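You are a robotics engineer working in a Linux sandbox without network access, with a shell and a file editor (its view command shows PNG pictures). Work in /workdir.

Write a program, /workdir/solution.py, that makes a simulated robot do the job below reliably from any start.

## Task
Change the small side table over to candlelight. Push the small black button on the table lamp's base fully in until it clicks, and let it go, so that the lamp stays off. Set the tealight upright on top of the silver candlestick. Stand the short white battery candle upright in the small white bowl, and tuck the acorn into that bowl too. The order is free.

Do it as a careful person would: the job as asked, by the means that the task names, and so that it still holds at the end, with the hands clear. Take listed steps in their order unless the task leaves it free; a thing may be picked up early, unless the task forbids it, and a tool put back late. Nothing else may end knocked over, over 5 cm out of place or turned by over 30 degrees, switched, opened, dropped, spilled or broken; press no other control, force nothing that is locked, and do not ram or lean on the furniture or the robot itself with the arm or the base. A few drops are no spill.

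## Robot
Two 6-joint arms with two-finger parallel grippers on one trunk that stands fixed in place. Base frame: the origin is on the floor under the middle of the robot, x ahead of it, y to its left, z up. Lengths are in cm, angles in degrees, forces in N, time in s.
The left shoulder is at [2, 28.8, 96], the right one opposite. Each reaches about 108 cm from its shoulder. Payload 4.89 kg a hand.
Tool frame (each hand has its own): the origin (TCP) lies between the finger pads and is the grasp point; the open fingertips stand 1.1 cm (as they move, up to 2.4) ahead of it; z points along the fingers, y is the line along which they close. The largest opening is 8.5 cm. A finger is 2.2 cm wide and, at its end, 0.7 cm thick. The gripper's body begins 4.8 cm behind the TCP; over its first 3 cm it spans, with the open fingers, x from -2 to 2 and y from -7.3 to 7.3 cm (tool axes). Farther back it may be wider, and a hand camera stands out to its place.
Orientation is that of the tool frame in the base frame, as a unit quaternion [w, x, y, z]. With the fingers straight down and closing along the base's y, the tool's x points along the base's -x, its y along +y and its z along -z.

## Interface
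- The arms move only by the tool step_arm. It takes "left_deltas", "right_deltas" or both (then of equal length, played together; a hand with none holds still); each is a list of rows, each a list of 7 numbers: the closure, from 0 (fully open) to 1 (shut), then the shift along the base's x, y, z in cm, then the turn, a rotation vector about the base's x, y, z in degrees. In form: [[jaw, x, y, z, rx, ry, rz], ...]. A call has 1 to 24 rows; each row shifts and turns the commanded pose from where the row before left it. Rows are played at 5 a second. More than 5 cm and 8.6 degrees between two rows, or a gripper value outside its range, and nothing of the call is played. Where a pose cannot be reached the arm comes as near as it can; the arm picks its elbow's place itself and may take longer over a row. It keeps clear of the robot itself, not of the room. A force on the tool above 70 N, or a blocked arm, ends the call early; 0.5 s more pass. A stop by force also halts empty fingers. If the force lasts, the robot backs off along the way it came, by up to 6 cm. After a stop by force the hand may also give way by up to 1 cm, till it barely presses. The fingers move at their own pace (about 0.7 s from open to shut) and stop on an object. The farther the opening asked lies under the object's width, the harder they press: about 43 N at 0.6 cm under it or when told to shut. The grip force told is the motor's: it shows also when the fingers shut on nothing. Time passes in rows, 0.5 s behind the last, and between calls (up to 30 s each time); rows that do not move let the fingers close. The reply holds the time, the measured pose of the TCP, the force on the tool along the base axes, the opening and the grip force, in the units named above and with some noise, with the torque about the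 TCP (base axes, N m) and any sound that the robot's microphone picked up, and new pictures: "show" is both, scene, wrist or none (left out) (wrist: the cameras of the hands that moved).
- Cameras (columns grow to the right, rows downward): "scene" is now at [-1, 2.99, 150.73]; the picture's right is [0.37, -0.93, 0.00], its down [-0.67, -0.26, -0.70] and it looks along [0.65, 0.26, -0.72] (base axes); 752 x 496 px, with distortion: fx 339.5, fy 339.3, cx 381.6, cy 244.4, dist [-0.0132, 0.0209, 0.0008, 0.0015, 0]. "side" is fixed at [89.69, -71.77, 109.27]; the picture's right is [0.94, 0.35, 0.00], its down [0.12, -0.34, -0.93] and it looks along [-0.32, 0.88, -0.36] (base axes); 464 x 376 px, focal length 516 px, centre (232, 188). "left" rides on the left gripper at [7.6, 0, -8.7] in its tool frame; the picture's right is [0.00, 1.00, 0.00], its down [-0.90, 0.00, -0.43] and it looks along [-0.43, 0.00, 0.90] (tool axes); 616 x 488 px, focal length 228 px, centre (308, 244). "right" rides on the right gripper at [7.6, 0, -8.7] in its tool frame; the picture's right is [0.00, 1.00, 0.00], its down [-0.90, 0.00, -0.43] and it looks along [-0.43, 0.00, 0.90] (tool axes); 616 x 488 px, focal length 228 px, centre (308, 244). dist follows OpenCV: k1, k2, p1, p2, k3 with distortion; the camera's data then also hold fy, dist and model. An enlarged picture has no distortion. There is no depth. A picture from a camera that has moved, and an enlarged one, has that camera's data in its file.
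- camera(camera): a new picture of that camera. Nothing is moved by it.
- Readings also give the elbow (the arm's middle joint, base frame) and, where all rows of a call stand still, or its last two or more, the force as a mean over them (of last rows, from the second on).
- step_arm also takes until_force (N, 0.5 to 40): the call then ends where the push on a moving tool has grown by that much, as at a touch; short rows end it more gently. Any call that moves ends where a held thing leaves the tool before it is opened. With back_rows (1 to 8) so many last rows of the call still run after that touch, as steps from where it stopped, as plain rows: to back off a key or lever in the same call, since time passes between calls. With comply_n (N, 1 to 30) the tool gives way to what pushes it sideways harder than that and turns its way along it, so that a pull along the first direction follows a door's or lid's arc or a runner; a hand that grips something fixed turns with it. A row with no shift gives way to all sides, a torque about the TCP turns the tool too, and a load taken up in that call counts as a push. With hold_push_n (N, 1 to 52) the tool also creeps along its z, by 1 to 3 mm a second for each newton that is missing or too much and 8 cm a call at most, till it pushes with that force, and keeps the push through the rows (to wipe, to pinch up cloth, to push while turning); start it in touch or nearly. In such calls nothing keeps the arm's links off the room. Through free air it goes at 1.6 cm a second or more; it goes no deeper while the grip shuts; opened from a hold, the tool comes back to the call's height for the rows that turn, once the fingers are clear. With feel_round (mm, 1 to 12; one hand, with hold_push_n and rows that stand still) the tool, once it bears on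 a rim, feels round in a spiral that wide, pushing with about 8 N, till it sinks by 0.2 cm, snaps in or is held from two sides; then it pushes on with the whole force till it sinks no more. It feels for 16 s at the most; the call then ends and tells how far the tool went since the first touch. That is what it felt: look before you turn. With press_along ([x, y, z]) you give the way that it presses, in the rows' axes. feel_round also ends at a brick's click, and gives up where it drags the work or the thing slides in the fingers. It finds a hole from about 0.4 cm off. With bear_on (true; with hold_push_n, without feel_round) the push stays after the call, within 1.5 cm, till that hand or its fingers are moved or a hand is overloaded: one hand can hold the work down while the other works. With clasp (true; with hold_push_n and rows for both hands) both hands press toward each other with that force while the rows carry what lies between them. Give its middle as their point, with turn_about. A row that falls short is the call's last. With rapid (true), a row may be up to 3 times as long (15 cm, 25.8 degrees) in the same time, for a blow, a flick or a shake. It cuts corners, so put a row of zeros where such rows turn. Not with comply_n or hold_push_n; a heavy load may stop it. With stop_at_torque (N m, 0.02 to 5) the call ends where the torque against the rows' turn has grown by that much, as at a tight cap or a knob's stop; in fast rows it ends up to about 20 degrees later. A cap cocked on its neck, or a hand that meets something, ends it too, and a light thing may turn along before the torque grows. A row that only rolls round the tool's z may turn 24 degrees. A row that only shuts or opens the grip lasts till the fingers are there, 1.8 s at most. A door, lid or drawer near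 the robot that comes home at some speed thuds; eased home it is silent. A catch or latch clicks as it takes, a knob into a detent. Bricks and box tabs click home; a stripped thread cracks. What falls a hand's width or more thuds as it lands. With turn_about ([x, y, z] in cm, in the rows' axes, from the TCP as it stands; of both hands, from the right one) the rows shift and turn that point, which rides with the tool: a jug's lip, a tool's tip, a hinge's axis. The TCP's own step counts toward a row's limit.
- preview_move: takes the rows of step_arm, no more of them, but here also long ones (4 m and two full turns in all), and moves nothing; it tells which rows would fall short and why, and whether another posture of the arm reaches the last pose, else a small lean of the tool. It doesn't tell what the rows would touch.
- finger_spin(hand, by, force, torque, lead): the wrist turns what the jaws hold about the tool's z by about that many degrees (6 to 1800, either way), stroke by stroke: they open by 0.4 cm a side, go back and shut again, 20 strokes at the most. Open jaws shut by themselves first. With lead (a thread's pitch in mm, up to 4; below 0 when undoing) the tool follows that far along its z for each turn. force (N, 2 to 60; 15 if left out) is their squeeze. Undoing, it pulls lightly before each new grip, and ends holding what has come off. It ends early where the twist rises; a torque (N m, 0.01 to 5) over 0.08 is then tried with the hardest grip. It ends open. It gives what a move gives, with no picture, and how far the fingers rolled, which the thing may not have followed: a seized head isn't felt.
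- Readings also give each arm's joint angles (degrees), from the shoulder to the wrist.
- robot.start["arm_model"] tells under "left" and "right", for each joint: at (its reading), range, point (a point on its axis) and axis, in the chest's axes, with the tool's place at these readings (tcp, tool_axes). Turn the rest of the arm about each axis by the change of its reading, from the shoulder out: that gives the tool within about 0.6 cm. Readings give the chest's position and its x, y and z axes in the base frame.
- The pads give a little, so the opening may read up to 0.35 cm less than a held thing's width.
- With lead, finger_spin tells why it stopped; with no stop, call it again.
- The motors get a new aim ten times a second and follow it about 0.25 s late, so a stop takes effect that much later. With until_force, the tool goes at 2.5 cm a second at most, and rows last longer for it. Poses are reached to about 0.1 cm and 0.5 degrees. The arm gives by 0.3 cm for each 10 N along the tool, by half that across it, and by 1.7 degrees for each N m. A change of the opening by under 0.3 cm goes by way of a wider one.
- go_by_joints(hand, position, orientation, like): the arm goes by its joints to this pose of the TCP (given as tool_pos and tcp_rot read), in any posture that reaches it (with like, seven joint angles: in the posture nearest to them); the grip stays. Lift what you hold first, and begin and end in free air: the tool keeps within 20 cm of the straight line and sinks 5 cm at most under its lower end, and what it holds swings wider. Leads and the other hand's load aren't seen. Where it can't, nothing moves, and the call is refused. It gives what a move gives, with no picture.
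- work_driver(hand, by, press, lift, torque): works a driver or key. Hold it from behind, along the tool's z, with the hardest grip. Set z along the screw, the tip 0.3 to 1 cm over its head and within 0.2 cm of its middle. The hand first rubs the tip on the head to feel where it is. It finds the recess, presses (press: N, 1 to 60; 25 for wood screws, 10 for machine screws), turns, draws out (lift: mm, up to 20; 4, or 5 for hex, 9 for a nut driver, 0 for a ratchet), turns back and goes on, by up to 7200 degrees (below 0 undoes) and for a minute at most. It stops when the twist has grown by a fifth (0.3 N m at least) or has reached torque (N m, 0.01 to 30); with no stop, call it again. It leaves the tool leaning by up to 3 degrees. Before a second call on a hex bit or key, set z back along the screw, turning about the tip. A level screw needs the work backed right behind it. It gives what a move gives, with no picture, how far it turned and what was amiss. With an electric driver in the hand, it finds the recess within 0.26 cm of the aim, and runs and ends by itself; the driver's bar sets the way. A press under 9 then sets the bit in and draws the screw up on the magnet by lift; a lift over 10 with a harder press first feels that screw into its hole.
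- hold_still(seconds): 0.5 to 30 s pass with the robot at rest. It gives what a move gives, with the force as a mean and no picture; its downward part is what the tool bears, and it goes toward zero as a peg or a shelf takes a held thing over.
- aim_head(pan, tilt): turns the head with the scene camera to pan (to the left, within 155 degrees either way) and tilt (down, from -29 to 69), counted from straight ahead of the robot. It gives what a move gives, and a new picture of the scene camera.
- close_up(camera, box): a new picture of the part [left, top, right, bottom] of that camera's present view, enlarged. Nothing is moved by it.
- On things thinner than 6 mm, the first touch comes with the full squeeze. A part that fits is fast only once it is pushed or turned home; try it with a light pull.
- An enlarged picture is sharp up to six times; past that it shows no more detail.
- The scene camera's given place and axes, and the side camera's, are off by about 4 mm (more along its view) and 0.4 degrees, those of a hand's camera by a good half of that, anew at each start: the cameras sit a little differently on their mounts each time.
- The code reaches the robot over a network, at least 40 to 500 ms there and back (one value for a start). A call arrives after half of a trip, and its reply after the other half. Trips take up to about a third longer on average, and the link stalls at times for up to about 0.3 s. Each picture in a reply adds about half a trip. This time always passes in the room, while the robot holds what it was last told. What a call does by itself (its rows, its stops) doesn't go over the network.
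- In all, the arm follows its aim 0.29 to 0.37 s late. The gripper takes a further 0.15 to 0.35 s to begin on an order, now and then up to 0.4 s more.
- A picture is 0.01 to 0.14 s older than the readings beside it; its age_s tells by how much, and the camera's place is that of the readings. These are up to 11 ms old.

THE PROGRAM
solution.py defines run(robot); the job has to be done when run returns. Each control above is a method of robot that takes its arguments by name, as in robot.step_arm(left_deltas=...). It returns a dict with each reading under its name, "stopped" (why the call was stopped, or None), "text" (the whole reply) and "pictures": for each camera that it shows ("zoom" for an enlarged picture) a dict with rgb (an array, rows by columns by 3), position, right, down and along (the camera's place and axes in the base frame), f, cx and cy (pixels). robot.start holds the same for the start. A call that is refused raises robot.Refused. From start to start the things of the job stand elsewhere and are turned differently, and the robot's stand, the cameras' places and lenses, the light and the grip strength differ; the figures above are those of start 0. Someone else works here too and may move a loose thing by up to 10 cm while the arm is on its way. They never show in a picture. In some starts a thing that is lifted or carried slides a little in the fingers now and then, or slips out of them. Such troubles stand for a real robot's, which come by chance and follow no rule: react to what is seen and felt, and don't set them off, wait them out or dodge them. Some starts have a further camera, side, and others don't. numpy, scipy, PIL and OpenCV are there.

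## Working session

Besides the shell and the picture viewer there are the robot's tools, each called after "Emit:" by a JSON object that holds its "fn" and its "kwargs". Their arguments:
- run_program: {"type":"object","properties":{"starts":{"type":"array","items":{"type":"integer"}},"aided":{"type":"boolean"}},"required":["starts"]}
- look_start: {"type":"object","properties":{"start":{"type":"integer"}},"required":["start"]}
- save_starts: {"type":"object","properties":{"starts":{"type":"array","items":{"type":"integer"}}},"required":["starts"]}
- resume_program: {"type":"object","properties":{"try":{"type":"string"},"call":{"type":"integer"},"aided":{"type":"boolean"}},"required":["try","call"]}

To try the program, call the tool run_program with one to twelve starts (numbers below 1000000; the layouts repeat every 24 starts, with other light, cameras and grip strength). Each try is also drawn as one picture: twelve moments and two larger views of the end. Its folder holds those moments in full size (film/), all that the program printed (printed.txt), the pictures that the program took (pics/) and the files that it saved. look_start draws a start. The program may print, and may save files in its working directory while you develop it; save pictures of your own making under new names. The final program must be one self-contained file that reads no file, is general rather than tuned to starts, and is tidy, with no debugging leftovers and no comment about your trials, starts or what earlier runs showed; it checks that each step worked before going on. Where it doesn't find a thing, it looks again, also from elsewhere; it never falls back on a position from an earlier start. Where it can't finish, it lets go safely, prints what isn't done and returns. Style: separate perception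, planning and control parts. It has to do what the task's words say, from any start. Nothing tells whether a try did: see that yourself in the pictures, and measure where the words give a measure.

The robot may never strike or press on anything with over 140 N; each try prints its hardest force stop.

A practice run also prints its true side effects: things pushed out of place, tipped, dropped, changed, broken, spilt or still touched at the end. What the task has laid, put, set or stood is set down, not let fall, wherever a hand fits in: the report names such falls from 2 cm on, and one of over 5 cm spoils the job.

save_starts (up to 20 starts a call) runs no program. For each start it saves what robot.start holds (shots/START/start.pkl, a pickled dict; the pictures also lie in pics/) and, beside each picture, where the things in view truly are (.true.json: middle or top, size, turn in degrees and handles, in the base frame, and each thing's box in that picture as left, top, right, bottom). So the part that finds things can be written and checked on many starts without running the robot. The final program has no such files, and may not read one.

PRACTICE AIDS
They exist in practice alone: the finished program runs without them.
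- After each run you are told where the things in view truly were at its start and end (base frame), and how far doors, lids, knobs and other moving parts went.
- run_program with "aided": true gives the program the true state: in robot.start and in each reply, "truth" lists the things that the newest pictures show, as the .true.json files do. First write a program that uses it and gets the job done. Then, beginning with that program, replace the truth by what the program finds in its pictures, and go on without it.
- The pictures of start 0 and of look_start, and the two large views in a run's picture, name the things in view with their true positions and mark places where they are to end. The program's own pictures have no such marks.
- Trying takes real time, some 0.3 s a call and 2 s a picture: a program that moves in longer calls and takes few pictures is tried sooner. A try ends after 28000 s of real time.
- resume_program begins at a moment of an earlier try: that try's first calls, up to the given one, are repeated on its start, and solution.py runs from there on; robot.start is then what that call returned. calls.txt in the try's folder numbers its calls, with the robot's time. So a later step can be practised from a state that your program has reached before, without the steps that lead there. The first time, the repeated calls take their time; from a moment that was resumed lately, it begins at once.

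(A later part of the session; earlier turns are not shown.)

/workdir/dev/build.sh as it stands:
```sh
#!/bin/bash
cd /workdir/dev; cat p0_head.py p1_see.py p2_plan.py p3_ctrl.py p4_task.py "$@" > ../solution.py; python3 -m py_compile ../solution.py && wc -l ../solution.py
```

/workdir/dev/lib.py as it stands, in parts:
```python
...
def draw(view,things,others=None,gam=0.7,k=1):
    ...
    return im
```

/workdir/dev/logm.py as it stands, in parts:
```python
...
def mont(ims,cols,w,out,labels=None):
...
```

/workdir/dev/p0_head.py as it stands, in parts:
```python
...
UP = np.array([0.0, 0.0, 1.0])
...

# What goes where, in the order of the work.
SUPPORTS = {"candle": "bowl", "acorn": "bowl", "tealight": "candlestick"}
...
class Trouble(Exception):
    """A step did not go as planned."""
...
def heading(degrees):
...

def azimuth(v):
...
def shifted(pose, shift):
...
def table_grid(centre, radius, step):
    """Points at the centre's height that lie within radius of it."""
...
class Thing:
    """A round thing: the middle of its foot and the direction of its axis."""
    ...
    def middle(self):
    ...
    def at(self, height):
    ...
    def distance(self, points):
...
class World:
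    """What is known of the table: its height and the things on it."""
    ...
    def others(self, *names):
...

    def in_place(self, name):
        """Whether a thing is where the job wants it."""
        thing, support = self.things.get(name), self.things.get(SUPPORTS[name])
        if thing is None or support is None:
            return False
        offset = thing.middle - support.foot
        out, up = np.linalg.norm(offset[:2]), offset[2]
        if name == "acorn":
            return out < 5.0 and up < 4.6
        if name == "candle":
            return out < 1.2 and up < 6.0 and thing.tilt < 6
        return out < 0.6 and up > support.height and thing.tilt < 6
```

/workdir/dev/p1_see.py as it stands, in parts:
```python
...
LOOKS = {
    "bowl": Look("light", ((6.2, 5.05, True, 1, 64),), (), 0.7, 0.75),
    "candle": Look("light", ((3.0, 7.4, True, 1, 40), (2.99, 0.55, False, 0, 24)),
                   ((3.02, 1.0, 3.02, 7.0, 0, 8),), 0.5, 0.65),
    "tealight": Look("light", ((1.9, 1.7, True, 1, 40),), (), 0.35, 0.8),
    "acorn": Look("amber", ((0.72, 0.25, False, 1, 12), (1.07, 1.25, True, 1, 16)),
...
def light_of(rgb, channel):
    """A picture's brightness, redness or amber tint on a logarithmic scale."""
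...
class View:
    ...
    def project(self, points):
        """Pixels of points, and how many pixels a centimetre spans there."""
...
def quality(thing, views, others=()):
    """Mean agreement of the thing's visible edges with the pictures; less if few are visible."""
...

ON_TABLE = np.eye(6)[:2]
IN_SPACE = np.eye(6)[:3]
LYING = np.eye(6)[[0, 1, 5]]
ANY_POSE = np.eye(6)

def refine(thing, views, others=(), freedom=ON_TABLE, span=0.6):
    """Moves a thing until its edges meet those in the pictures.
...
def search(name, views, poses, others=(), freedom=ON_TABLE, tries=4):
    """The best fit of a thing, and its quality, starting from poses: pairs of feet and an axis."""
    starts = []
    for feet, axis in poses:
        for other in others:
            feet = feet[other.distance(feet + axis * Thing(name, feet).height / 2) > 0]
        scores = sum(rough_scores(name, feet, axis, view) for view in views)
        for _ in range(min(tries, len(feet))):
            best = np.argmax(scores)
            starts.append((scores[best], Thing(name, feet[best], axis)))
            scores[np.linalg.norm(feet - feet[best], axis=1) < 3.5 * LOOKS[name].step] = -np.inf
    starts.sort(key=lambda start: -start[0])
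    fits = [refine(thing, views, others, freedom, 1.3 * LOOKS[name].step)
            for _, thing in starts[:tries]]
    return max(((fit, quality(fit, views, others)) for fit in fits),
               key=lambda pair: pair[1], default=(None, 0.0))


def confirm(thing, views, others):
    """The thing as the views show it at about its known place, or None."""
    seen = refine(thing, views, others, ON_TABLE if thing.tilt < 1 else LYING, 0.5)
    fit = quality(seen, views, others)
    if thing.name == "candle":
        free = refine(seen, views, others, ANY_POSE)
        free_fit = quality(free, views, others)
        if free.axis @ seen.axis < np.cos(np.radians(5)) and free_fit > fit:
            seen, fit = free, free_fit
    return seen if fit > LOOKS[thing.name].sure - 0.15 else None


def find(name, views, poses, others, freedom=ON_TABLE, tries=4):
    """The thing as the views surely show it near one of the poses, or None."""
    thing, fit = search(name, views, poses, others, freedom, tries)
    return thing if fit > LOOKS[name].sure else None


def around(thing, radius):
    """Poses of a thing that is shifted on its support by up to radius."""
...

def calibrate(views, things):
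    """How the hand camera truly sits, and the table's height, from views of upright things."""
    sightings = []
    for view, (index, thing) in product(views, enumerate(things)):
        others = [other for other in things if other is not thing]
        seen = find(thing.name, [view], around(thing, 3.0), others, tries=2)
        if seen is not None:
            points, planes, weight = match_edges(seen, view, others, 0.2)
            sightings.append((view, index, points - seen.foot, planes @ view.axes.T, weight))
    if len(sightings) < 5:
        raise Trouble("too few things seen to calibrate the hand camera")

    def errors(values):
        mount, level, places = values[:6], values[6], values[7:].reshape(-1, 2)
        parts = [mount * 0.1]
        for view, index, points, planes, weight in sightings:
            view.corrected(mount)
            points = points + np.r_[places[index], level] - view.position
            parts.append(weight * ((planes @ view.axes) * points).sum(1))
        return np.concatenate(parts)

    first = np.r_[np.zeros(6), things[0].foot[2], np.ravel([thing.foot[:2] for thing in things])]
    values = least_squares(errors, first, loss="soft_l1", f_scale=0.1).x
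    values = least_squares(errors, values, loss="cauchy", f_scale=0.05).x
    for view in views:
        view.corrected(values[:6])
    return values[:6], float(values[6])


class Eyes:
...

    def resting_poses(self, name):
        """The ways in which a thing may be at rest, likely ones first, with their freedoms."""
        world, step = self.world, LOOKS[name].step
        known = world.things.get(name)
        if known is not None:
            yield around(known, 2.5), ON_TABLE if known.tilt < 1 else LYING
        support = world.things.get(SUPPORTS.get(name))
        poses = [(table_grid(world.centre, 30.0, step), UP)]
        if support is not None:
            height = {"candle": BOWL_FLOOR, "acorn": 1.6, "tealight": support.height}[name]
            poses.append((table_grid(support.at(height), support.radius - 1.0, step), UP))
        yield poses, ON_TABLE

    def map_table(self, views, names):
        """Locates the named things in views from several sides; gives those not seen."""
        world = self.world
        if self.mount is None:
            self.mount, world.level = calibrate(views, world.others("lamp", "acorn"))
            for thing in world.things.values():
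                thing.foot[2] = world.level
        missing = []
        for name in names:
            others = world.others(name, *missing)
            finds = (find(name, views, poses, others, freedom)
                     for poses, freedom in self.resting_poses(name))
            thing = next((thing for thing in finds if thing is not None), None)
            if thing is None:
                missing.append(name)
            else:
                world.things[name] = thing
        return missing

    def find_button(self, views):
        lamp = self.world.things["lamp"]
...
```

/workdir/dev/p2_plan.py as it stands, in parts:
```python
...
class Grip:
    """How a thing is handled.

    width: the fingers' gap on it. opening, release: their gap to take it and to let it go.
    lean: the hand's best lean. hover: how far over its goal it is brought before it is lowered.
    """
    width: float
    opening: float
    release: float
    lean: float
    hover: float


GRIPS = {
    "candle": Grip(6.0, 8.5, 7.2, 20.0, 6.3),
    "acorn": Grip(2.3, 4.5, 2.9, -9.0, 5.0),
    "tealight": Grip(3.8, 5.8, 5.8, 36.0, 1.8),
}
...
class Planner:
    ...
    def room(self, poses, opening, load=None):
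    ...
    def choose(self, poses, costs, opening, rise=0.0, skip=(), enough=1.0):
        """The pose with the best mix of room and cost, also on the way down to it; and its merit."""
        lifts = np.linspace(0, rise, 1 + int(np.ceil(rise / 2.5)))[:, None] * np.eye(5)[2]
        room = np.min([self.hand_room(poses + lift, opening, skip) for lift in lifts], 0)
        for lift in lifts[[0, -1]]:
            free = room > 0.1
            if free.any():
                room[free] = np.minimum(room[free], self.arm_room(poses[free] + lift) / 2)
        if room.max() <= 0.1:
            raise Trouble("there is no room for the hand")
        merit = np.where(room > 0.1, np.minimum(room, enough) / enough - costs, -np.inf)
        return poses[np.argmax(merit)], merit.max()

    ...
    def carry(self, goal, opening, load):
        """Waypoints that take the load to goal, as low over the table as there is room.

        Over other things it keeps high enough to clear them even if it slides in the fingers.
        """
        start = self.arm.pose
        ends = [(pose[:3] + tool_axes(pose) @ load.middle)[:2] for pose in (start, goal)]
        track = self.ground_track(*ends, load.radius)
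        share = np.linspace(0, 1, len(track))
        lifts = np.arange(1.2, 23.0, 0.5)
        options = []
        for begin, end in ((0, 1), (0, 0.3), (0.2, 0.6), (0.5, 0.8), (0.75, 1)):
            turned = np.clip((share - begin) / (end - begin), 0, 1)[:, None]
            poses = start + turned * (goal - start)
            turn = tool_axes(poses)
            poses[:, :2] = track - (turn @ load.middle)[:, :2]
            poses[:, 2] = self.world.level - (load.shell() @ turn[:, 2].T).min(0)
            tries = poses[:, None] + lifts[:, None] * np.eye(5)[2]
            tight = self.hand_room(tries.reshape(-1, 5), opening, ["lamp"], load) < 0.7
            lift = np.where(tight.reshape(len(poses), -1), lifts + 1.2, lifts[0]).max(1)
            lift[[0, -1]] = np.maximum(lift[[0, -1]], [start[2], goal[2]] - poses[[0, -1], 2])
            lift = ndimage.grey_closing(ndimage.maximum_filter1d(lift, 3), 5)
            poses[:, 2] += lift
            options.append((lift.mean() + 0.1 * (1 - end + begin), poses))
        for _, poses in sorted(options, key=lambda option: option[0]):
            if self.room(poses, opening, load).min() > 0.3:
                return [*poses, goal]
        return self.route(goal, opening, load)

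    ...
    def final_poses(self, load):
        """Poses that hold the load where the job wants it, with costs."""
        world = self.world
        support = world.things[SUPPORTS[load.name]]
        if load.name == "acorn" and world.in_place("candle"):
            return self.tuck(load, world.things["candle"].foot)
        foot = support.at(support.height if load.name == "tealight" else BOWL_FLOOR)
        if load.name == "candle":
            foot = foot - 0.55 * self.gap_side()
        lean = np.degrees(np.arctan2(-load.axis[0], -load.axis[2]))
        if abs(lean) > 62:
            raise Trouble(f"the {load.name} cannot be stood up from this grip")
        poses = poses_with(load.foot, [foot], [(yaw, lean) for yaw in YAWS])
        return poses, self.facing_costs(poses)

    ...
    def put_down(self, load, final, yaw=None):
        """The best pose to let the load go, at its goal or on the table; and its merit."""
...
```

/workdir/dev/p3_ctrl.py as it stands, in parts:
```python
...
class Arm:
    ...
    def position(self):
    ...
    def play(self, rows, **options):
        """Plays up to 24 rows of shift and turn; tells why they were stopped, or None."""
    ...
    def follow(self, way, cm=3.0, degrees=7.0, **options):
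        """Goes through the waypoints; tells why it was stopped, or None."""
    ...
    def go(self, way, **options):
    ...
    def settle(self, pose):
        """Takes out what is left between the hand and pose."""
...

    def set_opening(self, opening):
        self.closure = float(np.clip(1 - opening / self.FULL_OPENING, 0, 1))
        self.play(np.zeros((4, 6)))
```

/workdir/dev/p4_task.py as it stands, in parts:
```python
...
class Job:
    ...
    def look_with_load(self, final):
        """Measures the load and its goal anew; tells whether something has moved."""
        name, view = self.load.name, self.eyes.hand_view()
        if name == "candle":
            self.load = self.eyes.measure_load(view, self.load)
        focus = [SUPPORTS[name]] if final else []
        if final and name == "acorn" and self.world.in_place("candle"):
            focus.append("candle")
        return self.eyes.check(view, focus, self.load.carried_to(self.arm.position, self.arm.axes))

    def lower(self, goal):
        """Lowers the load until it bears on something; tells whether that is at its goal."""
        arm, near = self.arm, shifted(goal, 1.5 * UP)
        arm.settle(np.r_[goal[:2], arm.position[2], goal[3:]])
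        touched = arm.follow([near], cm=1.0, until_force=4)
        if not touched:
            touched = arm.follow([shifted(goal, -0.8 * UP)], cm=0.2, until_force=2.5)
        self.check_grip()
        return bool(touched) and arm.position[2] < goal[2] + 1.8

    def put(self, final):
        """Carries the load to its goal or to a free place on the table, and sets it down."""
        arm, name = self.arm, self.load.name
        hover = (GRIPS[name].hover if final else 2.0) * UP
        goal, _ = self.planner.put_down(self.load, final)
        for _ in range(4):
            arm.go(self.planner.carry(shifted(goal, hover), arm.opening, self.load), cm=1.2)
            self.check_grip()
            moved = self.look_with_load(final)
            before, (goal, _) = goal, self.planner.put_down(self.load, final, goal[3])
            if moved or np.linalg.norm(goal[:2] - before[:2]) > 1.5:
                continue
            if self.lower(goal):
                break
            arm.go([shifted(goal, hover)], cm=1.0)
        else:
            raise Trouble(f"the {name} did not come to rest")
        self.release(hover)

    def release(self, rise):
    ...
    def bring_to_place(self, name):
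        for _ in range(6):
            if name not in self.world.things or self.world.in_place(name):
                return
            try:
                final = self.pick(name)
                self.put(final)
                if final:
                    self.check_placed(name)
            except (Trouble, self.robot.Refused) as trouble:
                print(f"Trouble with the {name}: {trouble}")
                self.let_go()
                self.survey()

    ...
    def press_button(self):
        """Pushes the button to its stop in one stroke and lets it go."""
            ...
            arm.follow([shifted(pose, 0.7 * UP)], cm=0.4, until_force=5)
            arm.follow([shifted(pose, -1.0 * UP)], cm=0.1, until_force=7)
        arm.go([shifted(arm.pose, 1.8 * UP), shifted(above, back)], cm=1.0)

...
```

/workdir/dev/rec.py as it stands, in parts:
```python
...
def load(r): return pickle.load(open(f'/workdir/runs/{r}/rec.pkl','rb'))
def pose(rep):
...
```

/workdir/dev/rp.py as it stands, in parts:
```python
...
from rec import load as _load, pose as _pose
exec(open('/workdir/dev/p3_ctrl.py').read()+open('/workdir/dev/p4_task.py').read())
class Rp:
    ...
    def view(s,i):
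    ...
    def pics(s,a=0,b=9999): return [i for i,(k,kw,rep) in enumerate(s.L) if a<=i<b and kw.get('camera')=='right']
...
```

```bash
cd /workdir/dev; python3 - <<'E'
import re
def sub(f,a,b,n=1):
    s=open(f).read(); assert s.count(a)>=1,(f,a); 
    if n==1: assert s.count(a)==1,(f,a,s.count(a))
    open(f,'w').write(s.replace(a,b))
# perception
sub('p1_see.py','''ON_TABLE = np.eye(6)[:2]
IN_SPACE = np.eye(6)[:3]
LYING = np.eye(6)[[0, 1, 5]]
''','''ON_TABLE = np.eye(6)[[0, 1, 5]]
IN_SPACE = np.eye(6)[:3]
''')
sub('p1_see.py','''        for other in others:
            feet = feet[other.distance(feet + axis * Thing(name, feet).height / 2) > 0]
''','''        many = Thing(name, feet, axis)
        free = [other.distance(many.middle) > 0 for other in others if other.radius > many.radius]
        feet = feet[np.all(free, 0)] if free else feet
''')
sub('p1_see.py','''    seen = refine(thing, views, others, ON_TABLE if thing.tilt < 1 else LYING, 0.5)
    fit = quality(seen, views, others)
    if thing.name == "candle":
        free = refine(seen, views, others, ANY_POSE)
        free_fit = quality(free, views, others)
        if free.axis @ seen.axis < np.cos(np.radians(5)) and free_fit > fit:
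            seen, fit = free, free_fit
    return seen if fit > LOOKS[thing.name].sure - 0.15 else None
''','''    seen = refine(thing, views, others, ON_TABLE, 0.5)
    return seen if quality(seen, views, others) > LOOKS[thing.name].sure - 0.15 else None


def with_tilt(thing, views, others):
    """The thing as it leans, if views from several sides clearly show that it does."""
    free = refine(thing, views, others, ANY_POSE)
    better = quality(free, views, others) > quality(thing, views, others) + 0.03
    return free if better and abs(free.tilt - thing.tilt) > 5 else thing
''')
sub('p1_see.py','''            yield around(known, 2.5), ON_TABLE if known.tilt < 1 else LYING
''','''            yield around(known, 2.5), ON_TABLE
''')
sub('p1_see.py','''            else:
                world.things[name] = thing
        return missing
''','''            else:
                world.things[name] = with_tilt(thing, views, others) if name == "candle" else thing
        return missing
''')
# planning
sub('p2_plan.py','''    lean: the hand's best lean. hover: how far over its goal it is brought before it is lowered.
    """
    width: float
    opening: float
    release: float
    lean: float
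    hover: float
''','''    lean: the hand's best lean. hover, aside: from how far over and beside its goal it is lowered.
    """
    width: float
    opening: float
    release: float
    lean: float
    hover: float
    aside: float = 0.0
''')
sub('p2_plan.py','Grip(2.3, 4.5, 2.9, -9.0, 5.0)','Grip(2.3, 4.5, 2.9, -9.0, 5.0, 0.35)')
sub('p2_plan.py','''        """Waypoints that take the load to goal, as low over the table as there is room.
''','''        """Waypoints that take the load to goal or over it, as low as there is room.
''')
sub('p2_plan.py','return [*poses, goal]','return poses')
sub('p2_plan.py','''        if load.name == "acorn" and world.in_place("candle"):
            return''','''        if load.name == "acorn":
            if not world.in_place("candle"):
                raise Trouble("the candle has to stand in the bowl first")
            return''')
# task
sub('p4_task.py','''        if final and name == "acorn" and self.world.in_place("candle"):
''','''        if final and name == "acorn":
''')
sub('p4_task.py','''    def lower(self, goal):
        """Lowers the load until it bears on something; tells whether that is at its goal."""
        arm, near = self.arm, shifted(goal, 1.5 * UP)
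        arm.settle(np.r_[goal[:2], arm.position[2], goal[3:]])
        touched = arm.follow([near], cm=1.0, until_force=4)
''','''    def lower(self, above, goal):
        """Lowers the load until it bears on something; tells whether that is at its goal."""
        arm = self.arm
        arm.settle(np.r_[above[:2], arm.position[2], above[3:]])
        touched = arm.follow([above, shifted(goal, 1.5 * UP)], cm=1.0, until_force=4)
''')
sub('p4_task.py','''        arm, name = self.arm, self.load.name
        hover = (GRIPS[name].hover if final else 2.0) * UP
        goal, _ = self.planner.put_down(self.load, final)
        for _ in range(4):
            arm.go(self.planner.carry(shifted(goal, hover), arm.opening, self.load), cm=1.2)
''','''        arm, name, grip = self.arm, self.load.name, GRIPS[self.load.name]
        hover, aside = (grip.hover, grip.aside) if final else (2.0, 0.0)

        def above(pose):
            return shifted(pose, hover * UP + aside * heading(pose[3]))

        goal, _ = self.planner.put_down(self.load, final)
        for _ in range(4):
            arm.go(self.planner.carry(above(goal), arm.opening, self.load), cm=1.2)
''')
sub('p4_task.py','''            if self.lower(goal):
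                break
            arm.go([shifted(goal, hover)], cm=1.0)
''','''            if self.lower(above(goal), goal):
                break
            arm.go([above(goal)], cm=1.0)
''')
sub('p4_task.py','self.release(hover)','self.release(hover * UP)')
sub('p4_task.py','''            if name not in self.world.things or self.world.in_place(name):
                return
''','''            if name not in self.world.things or self.world.in_place(name):
                return
            if name == "acorn" and not self.world.in_place("candle"):
                return
''')
sub('p4_task.py','shifted(pose, -1.0 * UP)], cm=0.1, until_force=7)','shifted(pose, -1.4 * UP)], cm=0.1, until_force=9)')
E
./build.sh tail_dev.py; cat lib.py | head -60; cat logm.py | head -30
```

```text
1448 ../solution.py
import sys,pickle,glob,time; sys.path.insert(0,'/workdir/dev')
exec(''.join(open(f'/workdir/dev/{f}.py').read() for f in ('p0_head','p1_see','p2_plan')))
from logm import mont
np.set_printoptions(suppress=True,linewidth=200,precision=2)
N={'small bowl':'bowl','short battery candle':'candle','tealight':'tealight','acorn':'acorn','candlestick':'candlestick','table lamp':'lamp'}
RUNS=sorted(glob.glob('/workdir/runs/00[79]_*'))
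def getlog(r): return pickle.load(open(r+'/log.pkl','rb'))
def mkview(e):
    if e['cam']!='right': return View(e['pic'])
    sp=hand_spheres(round(e['opening'],1))[0][:-2].copy(); sp[:,:3]=e['pose'][:3]+sp[:,:3]@e['axes'].T
    return View(e['pic'],sp)
def tru(*es):
    T={}
    for e in es:
        for t in e['truth']:
            if t['name'] in N: T[N[t['name']]]=Thing(N[t['name']],np.r_[t['centre'][:2],t['foot_top_z'][0]])
            if 'switch' in t['name']: T['button']=Thing('button',np.array(t['handles'][0])-[0,0,1.2])
    return T
def draw(view,things,others=None,gam=0.7,k=1):
    im=np.ascontiguousarray((255*(view.rgb/255.)**gam).astype(np.uint8))
    for t in things:
        if t is None: continue
        p,n,c,_=visible_edges(t,view,[o for o in (others or things) if o is not None and o.name!=t.name and o.name!='button' and t.name!='button'])
        for u,v in view.project(p)[0]: cv2.circle(im,(int(u*16),int(v*16)),int(16*k),(0,255,0),-1,cv2.LINE_AA,4)
    return im
import pickle,sys,cv2,numpy as np
def mont(ims,cols,w,out,labels=None):
    h=int(w*0.8); M=np.zeros((h*((len(ims)+cols-1)//cols),w*cols,3),np.uint8)
    for k,im in enumerate(ims):
        s=min(w/im.shape[1],h/im.shape[0]); im=cv2.resize(np.ascontiguousarray(im),None,fx=s,fy=s,interpolation=cv2.INTER_AREA)[:h,:w]
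        im=np.ascontiguousarray(im)
        if labels: cv2.putText(im,labels[k],(3,14),0,.5,(255,255,0))
        M[k//cols*h:k//cols*h+im.shape[0],k%cols*w:k%cols*w+im.shape[1]]=im
    cv2.imwrite(out,M[:,:,::-1])
if __name__=='__main__':
    L=pickle.load(open(sys.argv[1]+'/log.pkl','rb'))
    idx=[i for i,e in enumerate(L) if len(sys.argv)<5 or any(t in e['tag'] for t in sys.argv[4:])]
    mont([L[i]['pic']['rgb'] for i in idx],int(sys.argv[2]),int(sys.argv[3]),'pics/a.png',[f"{i} {L[i]['tag']}" for i in idx])
```

Emit:
{"fn": "run_program", "kwargs": {"starts": [41,42,43]}}

```text
start 41: the program ran to its end; ended at 196 s after 91 calls; force stops 0; side effects: none; picture: runs/013_start41/film.png
truly, at the start (base frame, cm): table lamp switch middle [76.9, 19.4, 64.3], slid to -0.0 (shut 0.0, open 0.3); tealight middle [75.5, -6.0, 61.8], turned 0.0 degrees; candlestick middle [64.0, 10.5, 68.0], turned 0.0 degrees; short battery candle middle [84.0, -5.0, 65.9], turned 0.0 degrees; acorn bowl top [65.0, -2.0, 61.4], turned 0.0 degrees; acorn middle [79.8, 0.6, 62.5], turned 88.0 degrees; small bowl middle [65.0, -2.0, 63.5], turned 0.0 degrees; table lamp middle [74.1, 24.0, 94.3], turned 0.0 degrees
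truly, at the end (base frame, cm): table lamp switch middle [76.9, 19.4, 64.3], slid to -0.0 (shut 0.0, open 0.3); tealight middle [63.9, 10.6, 75.8], turned -50.0 degrees; candlestick middle [64.0, 10.5, 68.0], turned 0.0 degrees; short battery candle middle [64.5, -1.6, 66.3], turned 0.0 degrees; acorn bowl top [65.0, -2.0, 61.4], turned 0.0 degrees; acorn middle [67.2, -4.5, 63.8], turned 85.0 degrees; small bowl middle [65.0, -2.0, 63.5], turned 0.0 degrees; table lamp middle [74.1, 24.0, 94.3], turned 0.0 degrees
truly, parts that move: table lamp switch slides from 0 (shut) to 3 (open) mm: -0 at the start, -0 to 2.1 on the way, -0 at the end
Not done: the acorn is not in the bowl

start 42: the program ran to its end; ended at 203 s after 86 calls; force stops 0; side effects: none; picture: runs/013_start42/film.png
truly, at the start (base frame, cm): table lamp switch middle [76.9, 19.4, 64.3], slid to -0.0 (shut 0.0, open 0.3); tealight middle [75.4, -3.1, 61.8], turned 38.0 degrees; candlestick middle [64.0, 10.5, 68.0], turned 0.0 degrees; short battery candle middle [84.0, -5.0, 65.9], turned 0.0 degrees; acorn bowl top [65.0, -2.0, 61.4], turned 0.0 degrees; acorn middle [82.0, 3.0, 62.5], turned 0.0 degrees; small bowl middle [65.0, -2.0, 63.5], turned 0.0 degrees; table lamp middle [74.1, 24.0, 94.3], turned 0.0 degrees
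truly, at the end (base frame, cm): table lamp switch middle [76.9, 19.4, 64.3], slid to -0.0 (shut 0.0, open 0.3); tealight middle [64.1, 10.4, 75.8], turned -42.0 degrees; candlestick middle [64.0, 10.5, 68.0], turned 0.0 degrees; short battery candle middle [64.6, -1.9, 66.3], turned -2.0 degrees; acorn bowl top [65.1, -2.1, 61.4], turned 0.0 degrees; acorn middle [67.6, -4.6, 64.0], turned 9.0 degrees; small bowl middle [65.1, -2.1, 63.5], turned 0.0 degrees; table lamp middle [74.1, 24.0, 94.3], turned 0.0 degrees
truly, parts that move: table lamp switch slides from 0 (shut) to 3 (open) mm: -0 at the start, -0 to 2.2 on the way, -0 at the end
The job is done.

start 43: the program ran to its end; ended at 228 s after 93 calls; force stops 0; side effects: none; picture: runs/013_start43/film.png
truly, at the start (base frame, cm): table lamp switch middle [76.9, 19.4, 64.3], slid to -0.0 (shut 0.0, open 0.3); tealight middle [75.0, -6.4, 61.8], turned -30.0 degrees; candlestick middle [64.0, 10.5, 68.0], turned 0.0 degrees; short battery candle middle [84.0, -5.0, 65.9], turned 0.0 degrees; acorn bowl top [65.0, -2.0, 61.4], turned 0.0 degrees; acorn middle [82.0, 3.0, 62.5], turned 0.0 degrees; small bowl middle [65.0, -2.0, 63.5], turned 0.0 degrees; table lamp middle [74.1, 24.0, 94.3], turned 0.0 degrees
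truly, at the end (base frame, cm): table lamp switch middle [76.9, 19.4, 64.3], slid to -0.0 (shut 0.0, open 0.3); tealight middle [63.9, 10.4, 75.8], turned -85.0 degrees; candlestick middle [64.0, 10.5, 68.0], turned 0.0 degrees; short battery candle middle [64.4, -1.8, 66.3], turned 5.0 degrees; acorn bowl top [65.0, -2.0, 61.4], turned 0.0 degrees; acorn middle [67.4, -4.4, 63.9], turned 4.0 degrees; small bowl middle [65.0, -2.0, 63.5], turned 0.0 degrees; table lamp middle [74.1, 24.0, 94.3], turned 0.0 degrees
truly, parts that move: table lamp switch slides from 0 (shut) to 3 (open) mm: -0 at the start, -0 to 2.2 on the way, -0 at the end
The job is done.
```

```bash
cd /workdir; cat runs/013_start41/trace.txt | cut -c1-130; python3 dev/rec.py 013_start41 45 82 q
```

```text
1-3 find_table [] -> None cpu 6.5
11-11 map_table  -> [] cpu 5.3
3-11 survey [] -> None cpu 7.1
11-11 pick_up [] -> (array([83.92, -5.  , 67.06, 70.  , 20.  ]), True) cpu 1.3
14-14 check [['candle']] -> False cpu 0.1
16-16 check [['candle']] -> False cpu 0.1
11-18 pick ['candle'] -> True cpu 1.7
21-21 check [['bowl']] -> False cpu 0.1
21-25 lower [] -> True cpu 0.0
18-27 put [True] -> None cpu 0.9
28-28 check [['bowl', 'candle']] -> False cpu 0.1
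27-28 check_placed ['candle'] -> None cpu 0.3
28-28 pick_up [] -> (array([ 79.71,   0.74,  63.95, -50.  ,  -9.  ]), True) cpu 0.9
31-31 check [['acorn']] -> False cpu 0.3
33-33 check [['acorn']] -> False cpu 0.0
28-35 pick ['acorn'] -> True cpu 1.7
37-37 check [['bowl', 'candle']] -> False cpu 0.1
37-39 lower [] -> True cpu 0.0
35-41 put [True] -> None cpu 0.5
44-44 check [['bowl', 'acorn']] -> False cpu 0.1
41-44 check_placed ['acorn'] -> None cpu 0.2
44-44 pick_up [] -> (array([ 75.54,  -6.61,  63.89, 100.  ,  36.  ]), True) cpu 0.6
47-47 check [['tealight']] -> False cpu 0.1
49-49 check [['tealight']] -> False cpu 0.0
44-51 pick ['tealight'] -> True cpu 1.0
54-54 check [['candlestick']] -> False cpu 0.1
54-56 lower [] -> True cpu 0.0
51-58 put [True] -> None cpu 0.6
59-59 check [['candlestick', 'tealight']] -> False cpu 0.1
58-59 check_placed ['tealight'] -> None cpu 0.2
70-70 map_table  -> ['acorn'] cpu 6.3
80-80 map_table  -> ['acorn'] cpu 2.8
59-80 survey [] -> None cpu 13.4
80-81 shade_brightness [] -> 252.33333333333334 cpu 0.0
81-89 press_button [] -> None cpu 0.9
89-90 shade_brightness [] -> 103.33333333333333 cpu 0.0
90-90 let_go [] -> None cpu 0.0
```

View /workdir/pics/a.png

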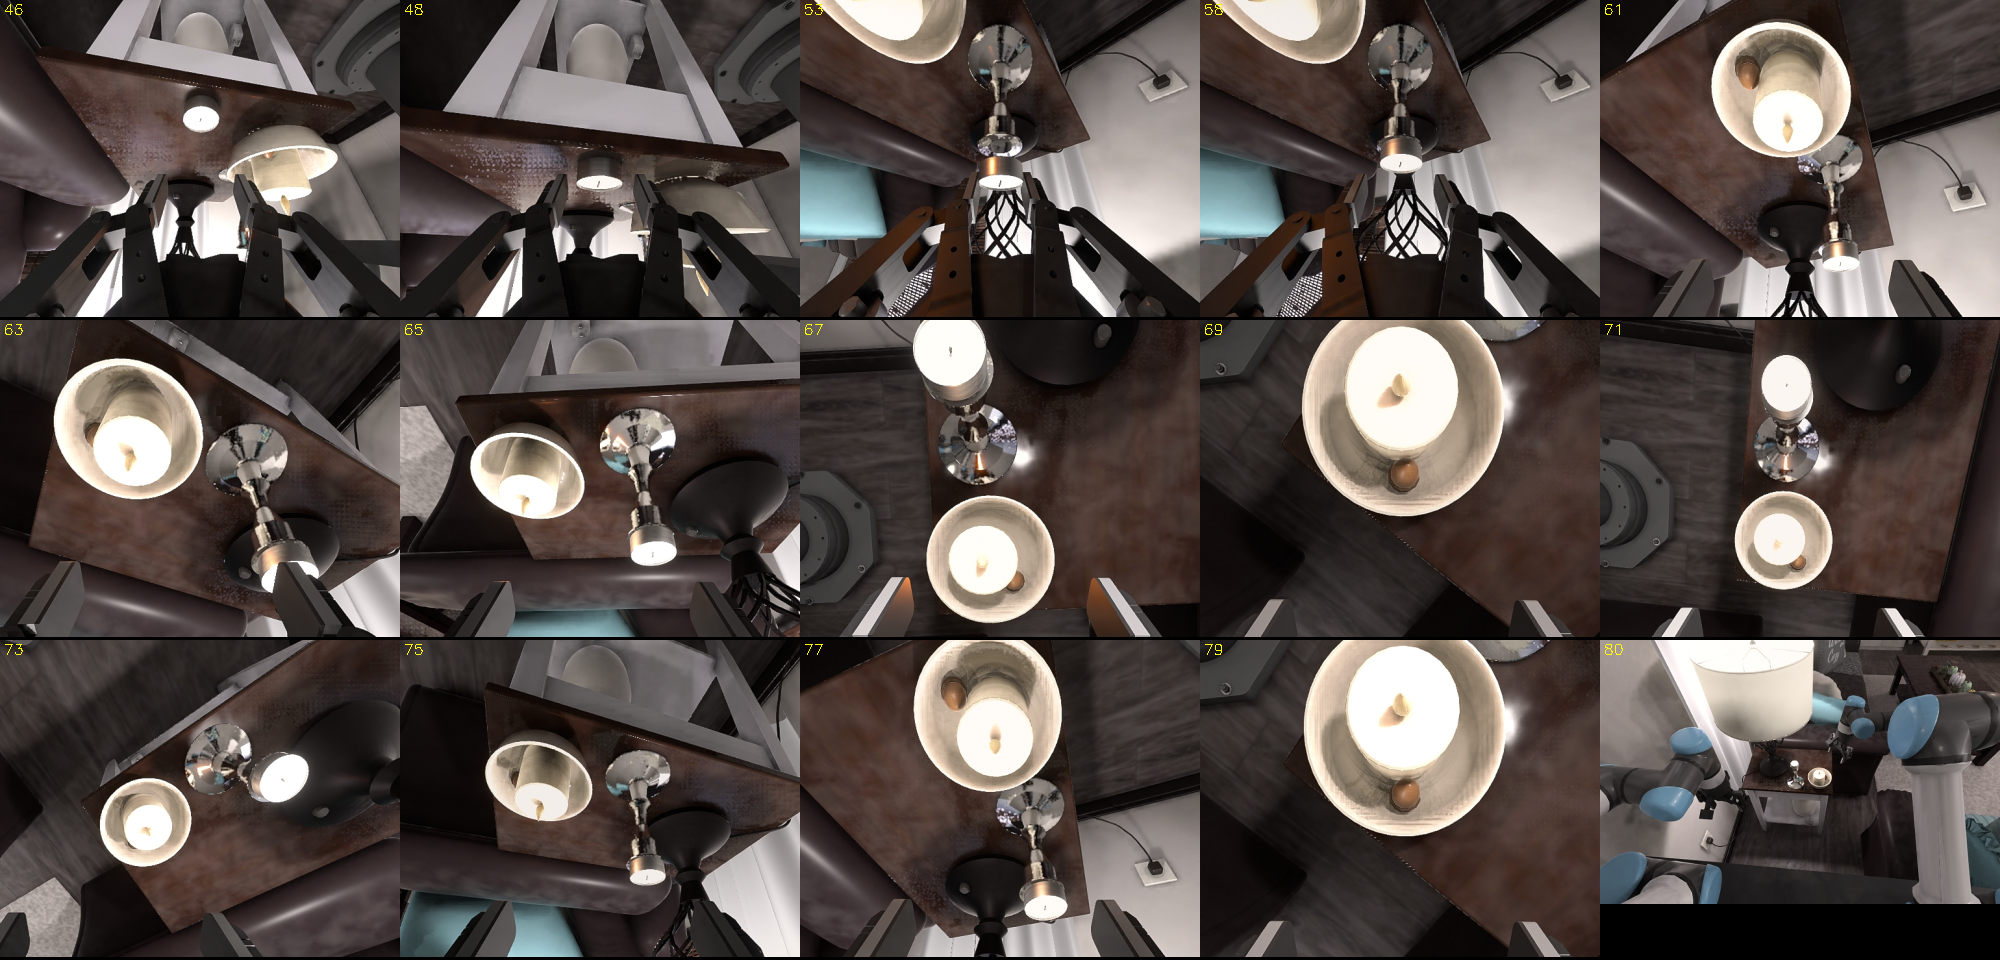

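```bash
cd /workdir/dev; cat > t1.py <<'E'
from rp import *
for r,up in (('013_start41',59),('013_start42',55),('013_start43',60)):
    R=Rp(r); 
    tr=open(f'/workdir/runs/{r}/trace.txt').read().split('\n')
    a,b=[tuple(map(int,l.split()[0].split('-'))) for l in tr if ' survey' in l][1]
    job=R.job(a); W=job.world
    pickle.dump((R.mount,W.level,W.things,W.borders,W.button),open(f'w_{r}.pkl','wb'))
    P=R.pics(a,b)[:5]; V=[R.view(i) for i in P]; o=W.others('acorn'); t=W.things['acorn']
    print(r,P,t.middle,t.axis)
    for fr in (ON_TABLE,IN_SPACE,ANY_POSE):
        s=refine(t,V,o,fr); print(len(fr),s.middle,round(s.tilt),round(quality(s,V,o),2),[round(quality(s,[v],o),2) for v in V])
    if r.endswith('41'):
        ims=[]
        for v in (V[0],V[3],V[4]):
            p=v.project(s.middle)[0].astype(int); c=lambda im: np.ascontiguousarray(im[max(p[1]-60,0):p[1]+60,p[0]-75:p[0]+75])
            am=light_of(v.rgb,'amber'); ims+= [c(draw(v,[s],o,1)),c(np.dstack([np.clip(am*200,0,255).astype(np.uint8)]*3))]
        mont(ims,6,300,'/workdir/pics/a.png')
E
python3 t1.py
```

```text
013_start41 [61, 63, 65, 67, 69] [67.3 -4.9 64.3] [-0. -0.  1.]
3 [67.3 -4.7 64.3] 0 0.68 [0.59, 0.22, 0.0, 0.47, 0.81]
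3 [67.3 -4.8 63.2] 0 0.82 [0.75, 0.5, 0.0, 0.45, 0.81]
6 [67.2 -4.8 63.4] 21 0.86 [0.78, 0.58, 0.0, 0.74, 0.83]
013_start42 [66, 68, 70, 72, 74] [67.7 -4.7 64.5] [-0.   0.2  1. ]
3 [67.6 -4.8 64.5] 11 0.68 [0.72, 0.16, 0.0, 0.49, 0.86]
3 [67.8 -4.7 63.4] 11 0.84 [0.89, 0.37, 0.0, 0.79, 0.86]
6 [67.7 -4.8 63.5] 11 0.86 [0.87, 0.43, 0.0, 0.66, 0.82]
013_start43 [62, 64, 66, 68, 70] [67.5 -4.4 64.5] [-0.1  0.1  1. ]
3 [67.4 -4.6 64.5] 11 0.6 [0.53, 0.1, 0.0, 0.48, 0.87]
3 [67.5 -4.5 63.4] 11 0.81 [0.87, 0.2, 0.0, 0.82, 0.83]
6 [67.5 -4.5 63.5] 16 0.84 [0.85, 0.35, 0.0, 0.7, 0.8]
```

View /workdir/pics/a.png

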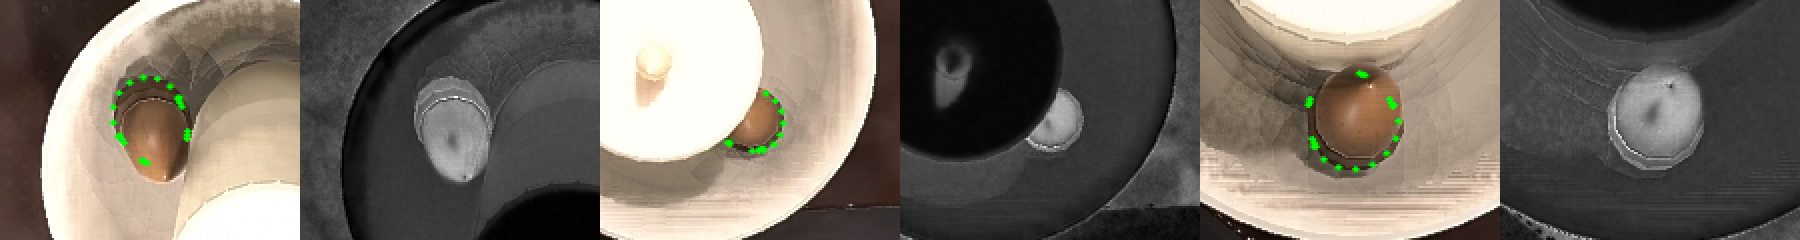

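```bash
cd /workdir; tail -9 runs/013_start41/calls.txt | cut -c1-150; python3 dev/rec.py 013_start41 84 90; cat > solution.py <<'E'
def run(robot):
    r = robot.start
    print(r['right_tool_pos'])
    r = robot.step_arm(right_deltas=[[1,0,0,-0.1,0,0,0]]*21+[[1,0,0,0,0,0,0]]*2, until_force=9, back_rows=2, show='none')
    print(r['right_tool_pos'], r['right_ft_force'], r.get('heard'), r['stopped'])
    r = robot.step_arm(right_deltas=[[1,0,0,0.7,0,0,0]]*3, show='none')
    print(r['right_tool_pos'], r['right_ft_force'], r.get('heard'), r['stopped'])
E
```

```text
83 178.0 s step_arm
84 180.3 s step_arm
85 180.3 s close_up
86 184.5 s step_arm
87 185.6 s step_arm
88 189.3 s step_arm
89 191.8 s step_arm
90 191.9 s camera
91 196.2 s step_arm
85 184.5 7 5 [76.9 18.3 68.8 95.2 45. ] 0.0 [-0.1  0.  -0.4]  
86 185.6 2 5 [77.  18.3 68.2 95.2 45. ] 0.0 [0.6 0.1 0.1]  
87 189.3 23 9 [77.1 18.4 67.1 94.8 45.2] 0.0 [0.2 0.9 2.6] click stopped in row 16 (right hand): the force on the tool changed by as much as was asked; the
88 191.8 9  [77.5 13.3 73.8 94.7 44.8] 0.0 [ 0.2 -0.6 -0.7]  
```

Emit:
{"fn": "resume_program", "kwargs": {"try": "013_start41", "call": 87}}

```text
start 41: the program ran to its end; ended at 191 s after 2 calls; force stops 0; side effects: none; picture: runs/014_start41/film.png
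truly, at the start (base frame, cm): table lamp switch middle [76.9, 19.4, 64.3], slid to -0.0 (shut 0.0, open 0.3); tealight middle [75.5, -6.0, 61.8], turned 0.0 degrees; candlestick middle [64.0, 10.5, 68.0], turned 0.0 degrees; short battery candle middle [84.0, -5.0, 65.9], turned 0.0 degrees; acorn bowl top [65.0, -2.0, 61.4], turned 0.0 degrees; acorn middle [79.8, 0.6, 62.5], turned 88.0 degrees; small bowl middle [65.0, -2.0, 63.5], turned 0.0 degrees; table lamp middle [74.1, 24.0, 94.3], turned 0.0 degrees
truly, at the end (base frame, cm): table lamp switch middle [76.9, 19.4, 64.3], slid to -0.0 (shut 0.0, open 0.3); tealight middle [63.9, 10.6, 75.8], turned -50.0 degrees; candlestick middle [64.0, 10.5, 68.0], turned 0.0 degrees; short battery candle middle [64.5, -1.7, 66.3], turned 0.0 degrees; acorn middle [67.1, -4.7, 63.8], turned 87.0 degrees; small bowl middle [65.0, -2.0, 63.5], turned 0.0 degrees; table lamp middle [74.1, 24.0, 94.3], turned 0.0 degrees; striped crock middle [73.8, 6.5, 27.9], turned 0.0 degrees
truly, parts that move: table lamp switch slides from 0 (shut) to 3 (open) mm: -0 at the start, -0 to 2.2 on the way, -0 at the end
[76.97, 18.31, 68.08]
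[77.07, 18.36, 67.12] [-0.1, 0.5, 1.8] click None
[76.99, 18.23, 69.05] [-1.1, -1.1, 0.2] None None
```

```bash
cd /workdir; cat > solution.py <<'E'
def run(robot):
    r = robot.start
    print(r['right_tool_pos'])
    r = robot.step_arm(right_deltas=[[1,0,0,-0.1,0,0,0]]*14+[[1,0,0,0,0,0,0]]*2+[[1,0,0,0.7,0,0,0]]*3, show='none')
    print(r['right_tool_pos'], r['right_ft_force'], r.get('heard'), r['stopped'])
E
```

```text
(no output)
```

Emit:
{"fn": "resume_program", "kwargs": {"try": "013_start41", "call": 87}}

```text
start 41: the program ran to its end; ended at 189 s after 1 calls; force stops 0; side effects: none; picture: runs/015_start41/film.png
truly, at the start (base frame, cm): table lamp switch middle [76.9, 19.4, 64.3], slid to -0.0 (shut 0.0, open 0.3); tealight middle [75.5, -6.0, 61.8], turned 0.0 degrees; candlestick middle [64.0, 10.5, 68.0], turned 0.0 degrees; short battery candle middle [84.0, -5.0, 65.9], turned 0.0 degrees; acorn bowl top [65.0, -2.0, 61.4], turned 0.0 degrees; acorn middle [79.8, 0.6, 62.5], turned 88.0 degrees; small bowl middle [65.0, -2.0, 63.5], turned 0.0 degrees; table lamp middle [74.1, 24.0, 94.3], turned 0.0 degrees
truly, at the end (base frame, cm): table lamp switch middle [76.9, 19.4, 64.3], slid to -0.0 (shut 0.0, open 0.3); tealight middle [63.9, 10.6, 75.8], turned -50.0 degrees; candlestick middle [64.0, 10.5, 68.0], turned 0.0 degrees; short battery candle middle [64.5, -1.7, 66.3], turned 0.0 degrees; acorn middle [67.1, -4.7, 63.8], turned 87.0 degrees; small bowl middle [65.0, -2.0, 63.5], turned 0.0 degrees; table lamp middle [74.1, 24.0, 94.3], turned 0.0 degrees; striped crock middle [73.8, 6.5, 27.9], turned 0.0 degrees
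truly, parts that move: table lamp switch slides from 0 (shut) to 3 (open) mm: -0 at the start, -0 to -0 on the way, -0 at the end
[76.97, 18.31, 68.08]
[77.0, 18.32, 68.73] [0.6, 0.4, -0.1] click None
```

```bash
cd /workdir; cat > solution.py <<'E'
def run(robot):
    r = robot.start
    r = robot.step_arm(right_deltas=[[1,0,0,-0.1,0,0,0]]*21+[[1,0,0,-0.25,0,0,0],[1,0,0,0,0,0,0]], until_force=8, back_rows=2, show='none')
    print(r['right_tool_pos'], r['right_ft_force'], r.get('heard'), r['stopped']); print(r['text'])
    r = robot.step_arm(right_deltas=[[1,0,0,0.7,0,0,0]]*3, show='none')
    print(r['right_tool_pos'], r['right_ft_force'], r.get('heard'), r['stopped'])
E
```

```text
(no output)
```

Emit:
{"fn": "resume_program", "kwargs": {"try": "013_start41", "call": 87}}

```text
start 41: the program ran to its end; ended at 191 s after 2 calls; force stops 0; side effects: none; picture: runs/016_start41/film.png
truly, at the start (base frame, cm): table lamp switch middle [76.9, 19.4, 64.3], slid to -0.0 (shut 0.0, open 0.3); tealight middle [75.5, -6.0, 61.8], turned 0.0 degrees; candlestick middle [64.0, 10.5, 68.0], turned 0.0 degrees; short battery candle middle [84.0, -5.0, 65.9], turned 0.0 degrees; acorn bowl top [65.0, -2.0, 61.4], turned 0.0 degrees; acorn middle [79.8, 0.6, 62.5], turned 88.0 degrees; small bowl middle [65.0, -2.0, 63.5], turned 0.0 degrees; table lamp middle [74.1, 24.0, 94.3], turned 0.0 degrees
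truly, at the end (base frame, cm): table lamp switch middle [76.9, 19.4, 64.3], slid to -0.0 (shut 0.0, open 0.3); tealight middle [63.9, 10.6, 75.8], turned -50.0 degrees; candlestick middle [64.0, 10.5, 68.0], turned 0.0 degrees; short battery candle middle [64.5, -1.7, 66.3], turned 0.0 degrees; acorn middle [67.1, -4.7, 63.8], turned 87.0 degrees; small bowl middle [65.0, -2.0, 63.5], turned 0.0 degrees; table lamp middle [74.1, 24.0, 94.3], turned 0.0 degrees; striped crock middle [73.8, 6.5, 27.9], turned 0.0 degrees
truly, parts that move: table lamp switch slides from 0 (shut) to 3 (open) mm: -0 at the start, -0 to 2.8 on the way, -0 at the end
[77.05, 18.34, 67.06] [-1.5, 0.2, 5.4] click None
clock: 189.5
left_tool_pos: [30.08, 27.95, 92.15]
left_tcp_rot: [0.0, 0.0, 1.0, 0.0]
left_ft_force: [0.1, -0.1, 0.6]
left_ft_torque: [0.0, -0.04, 0.05]
left_opening: 8.51
left_grasp_force: 0.0
left_joint angles: [1.5, -29.7, 0.0, 144.7, 115.0, 90.0, 1.5]
left_elbow: [-15.06, 41.84, 132.76]
right_tool_pos: [77.05, 18.34, 67.06]
right_tcp_rot: [-0.259, 0.681, -0.625, -0.282]
right_ft_force: [-1.5, 0.2, 5.4]
right_ft_torque: [0.04, 0.03, -0.04]
right_opening: 0.0
right_grasp_force: 17.5
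right_joint angles: [21.7, 79.2, 0.0, 46.0, 141.3, 47.4, -66.8]
right_elbow: [44.61, -26.03, 103.94]
right joints allow a turn about the tool's z of: [240.0, -100.0]
a touch in row 15; it went on from row 22
chest position: [-0.01, 0.0, 96.01]
chest axes: [[1.0, 0.0, 0.0002], [0.0, 1.0, 0.0], [-0.0002, 0.0, 1.0]]
head pan, tilt: [5.0, 50.1]
heard: click
[77.06, 18.24, 68.82] [0.1, -0.3, 0.5] None None
```

```bash
cd /workdir/dev; cat > ed.py <<'E'
def sub(f,a,b):
    f='/workdir/dev/'+f; s=open(f).read(); assert s.count(a)==1,(f,a,s.count(a)); open(f,'w').write(s.replace(a,b))
def between(f,a,b,new):
    f='/workdir/dev/'+f; s=open(f).read(); i=s.index(a); j=s.index(b,i) if b else len(s); open(f,'w').write(s[:i]+new+s[j:])
E
python3 - <<'E'
from ed import *
sub('p3_ctrl.py','''    def set_opening(''','''    def press_down(self, force):
        """Pushes down by up to 2.5 cm, until the force has grown by so much, and holds it."""
        rows = np.zeros((23, 6))
        rows[:, 2] = [-0.1] * 21 + [-0.35, 0.0]
        self.play(rows, until_force=force, back_rows=2)

    def set_opening(''')
sub('p4_task.py','''            arm.follow([shifted(pose, -1.4 * UP)], cm=0.1, until_force=9)
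''','''            arm.press_down(8)
''')
sub('p0_head.py','''# What goes where''','''# How the loose things can rest on a level surface: their tilt and the height of their middle.
RESTS = {
    "candle": ((0, 4.95), (90, 3.0)),
    "acorn": ((0, 1.55), (100, 1.0)),
    "tealight": ((0, 0.85), (90, 1.9)),
}

# What goes where''')
between('p1_see.py','    def resting_poses','    def map_table','''    def resting_poses(self, name):
        """The ways in which a thing may be at rest, likely ones first, with their freedoms."""
        world, step = self.world, LOOKS[name].step
        known = world.things.get(name)
        if known is not None:
            yield around(known, 2.5), ANY_POSE if world.in_bowl(name) else ON_TABLE
        table = table_grid(world.centre, 30.0, step)
        yield [(table, UP)], ON_TABLE
        if name not in SUPPORTS:
            return
        bowl, stick = world.things["bowl"], world.things["candlestick"]
        if name == "tealight":
            yield [(table_grid(stick.at(stick.height), 1.5, step), UP)], ON_TABLE
        middles = np.vstack([table_grid(bowl.at(height), 4.5, step)
                             for height in np.arange(1.5, 6.0, 1.5 * step)])
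        yield tipped(name, middles, range(0, 121, 30)), ANY_POSE
        tilt, height = RESTS[name][1]
        yield tipped(name, table + height * UP, [tilt]), ON_TABLE

    def locate(self, name, views, others):
        """The thing in the pose that suits the views best, or None."""
        best, sure = (None, LOOKS[name].sure), LOOKS[name].sure + 0.1
        for poses, freedom in self.resting_poses(name):
            best = max(best, search(name, views, poses, others, freedom), key=lambda fit: fit[1])
            if best[1] > sure:
                break
        return best[0]

''')
sub('p1_see.py','''            others = world.others(name, *missing)
            finds = (find(name, views, poses, others, freedom)
                     for poses, freedom in self.resting_poses(name))
            thing = next((thing for thing in finds if thing is not None), None)
''','''            thing = self.locate(name, views, world.others(name, *missing))
''')
sub('p1_see.py','''with_tilt(thing, views, others) if name == "candle" else thing''','thing')
between('p1_see.py','def with_tilt','def find(','')
sub('p1_see.py','''def calibrate(''','''def tipped(name, middles, tilts):
    """Poses of a thing with its middle at any of these points, tipped so far to any side."""
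    axes = [np.cos(tilt) * UP + np.sin(tilt) * heading(side) for tilt in np.radians(tilts)
            for side in np.linspace(0, 360, 1 + int(15 * np.sin(tilt)), endpoint=False)]
    return [(middles - axis * Thing(name, middles).height / 2, axis) for axis in axes]


def calibrate(''')
sub('p0_head.py','''    def in_place(self''','''    def in_bowl(self, name):
        """Whether a loose thing is in the bowl, in whatever way."""
        if name not in SUPPORTS or name not in self.things:
            return False
        return np.linalg.norm((self.things[name].middle - self.things["bowl"].foot)[:2]) < 5.0

    def in_place(self''')
E
./build.sh tail_dev.py; cat > t2.py <<'E'
from rp import *
R=Rp('012_start40'); R.mount,level,things,borders=pickle.load(open('w40.pkl','rb'))
tr=open(f'/workdir/runs/012_start40/trace.txt').read().split('\n')
sv=[tuple(map(int,l.split()[0].split('-'))) for l in tr if ' survey' in l]
class E(Eyes):
    def __init__(s,w): s.world=w
ims=[]
for a,b in sv[1:3]:
  P=R.pics(a,b); print(P)
  for PP in (P[:4],P[-4:]):
    V=[R.view(i) for i in PP]
    W=World(level,dict(things),None,borders); W.things.pop('acorn',None); e=E(W)
    for n in ('bowl','candle','tealight','acorn'):
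        o=W.others(n)
        for k,(poses,fr) in enumerate(e.resting_poses(n)):
            t0=time.time(); t,q=search(n,V,poses,o,fr); print(n,k,t.middle,round(t.tilt),round(azimuth(t.axis)),round(q,2),round(time.time()-t0,1))
        t=e.locate(n,V,o)
        if t is not None: W.things[n]=t
    ims+=[draw(v,list(W.things.values())) for v in V]
  break
mont(ims,4,500,'/workdir/pics/a.png')
E
python3 t2.py
```

```text
1479 ../solution.py
[51, 53, 55, 57, 59, 61, 63, 65]Traceback (most recent call last):
  File "/workdir/dev/t2.py", line 15, in <module>
    for k,(poses,fr) in enumerate(e.resting_poses(n)):
                        ~~~~~~~~~^^^^^^^^^^^^^^^^^^^^
  File "<string>", line 648, in resting_poses
  File "<string>", line 546, in around
AttributeError: 'tuple' object has no attribute 'foot'
```

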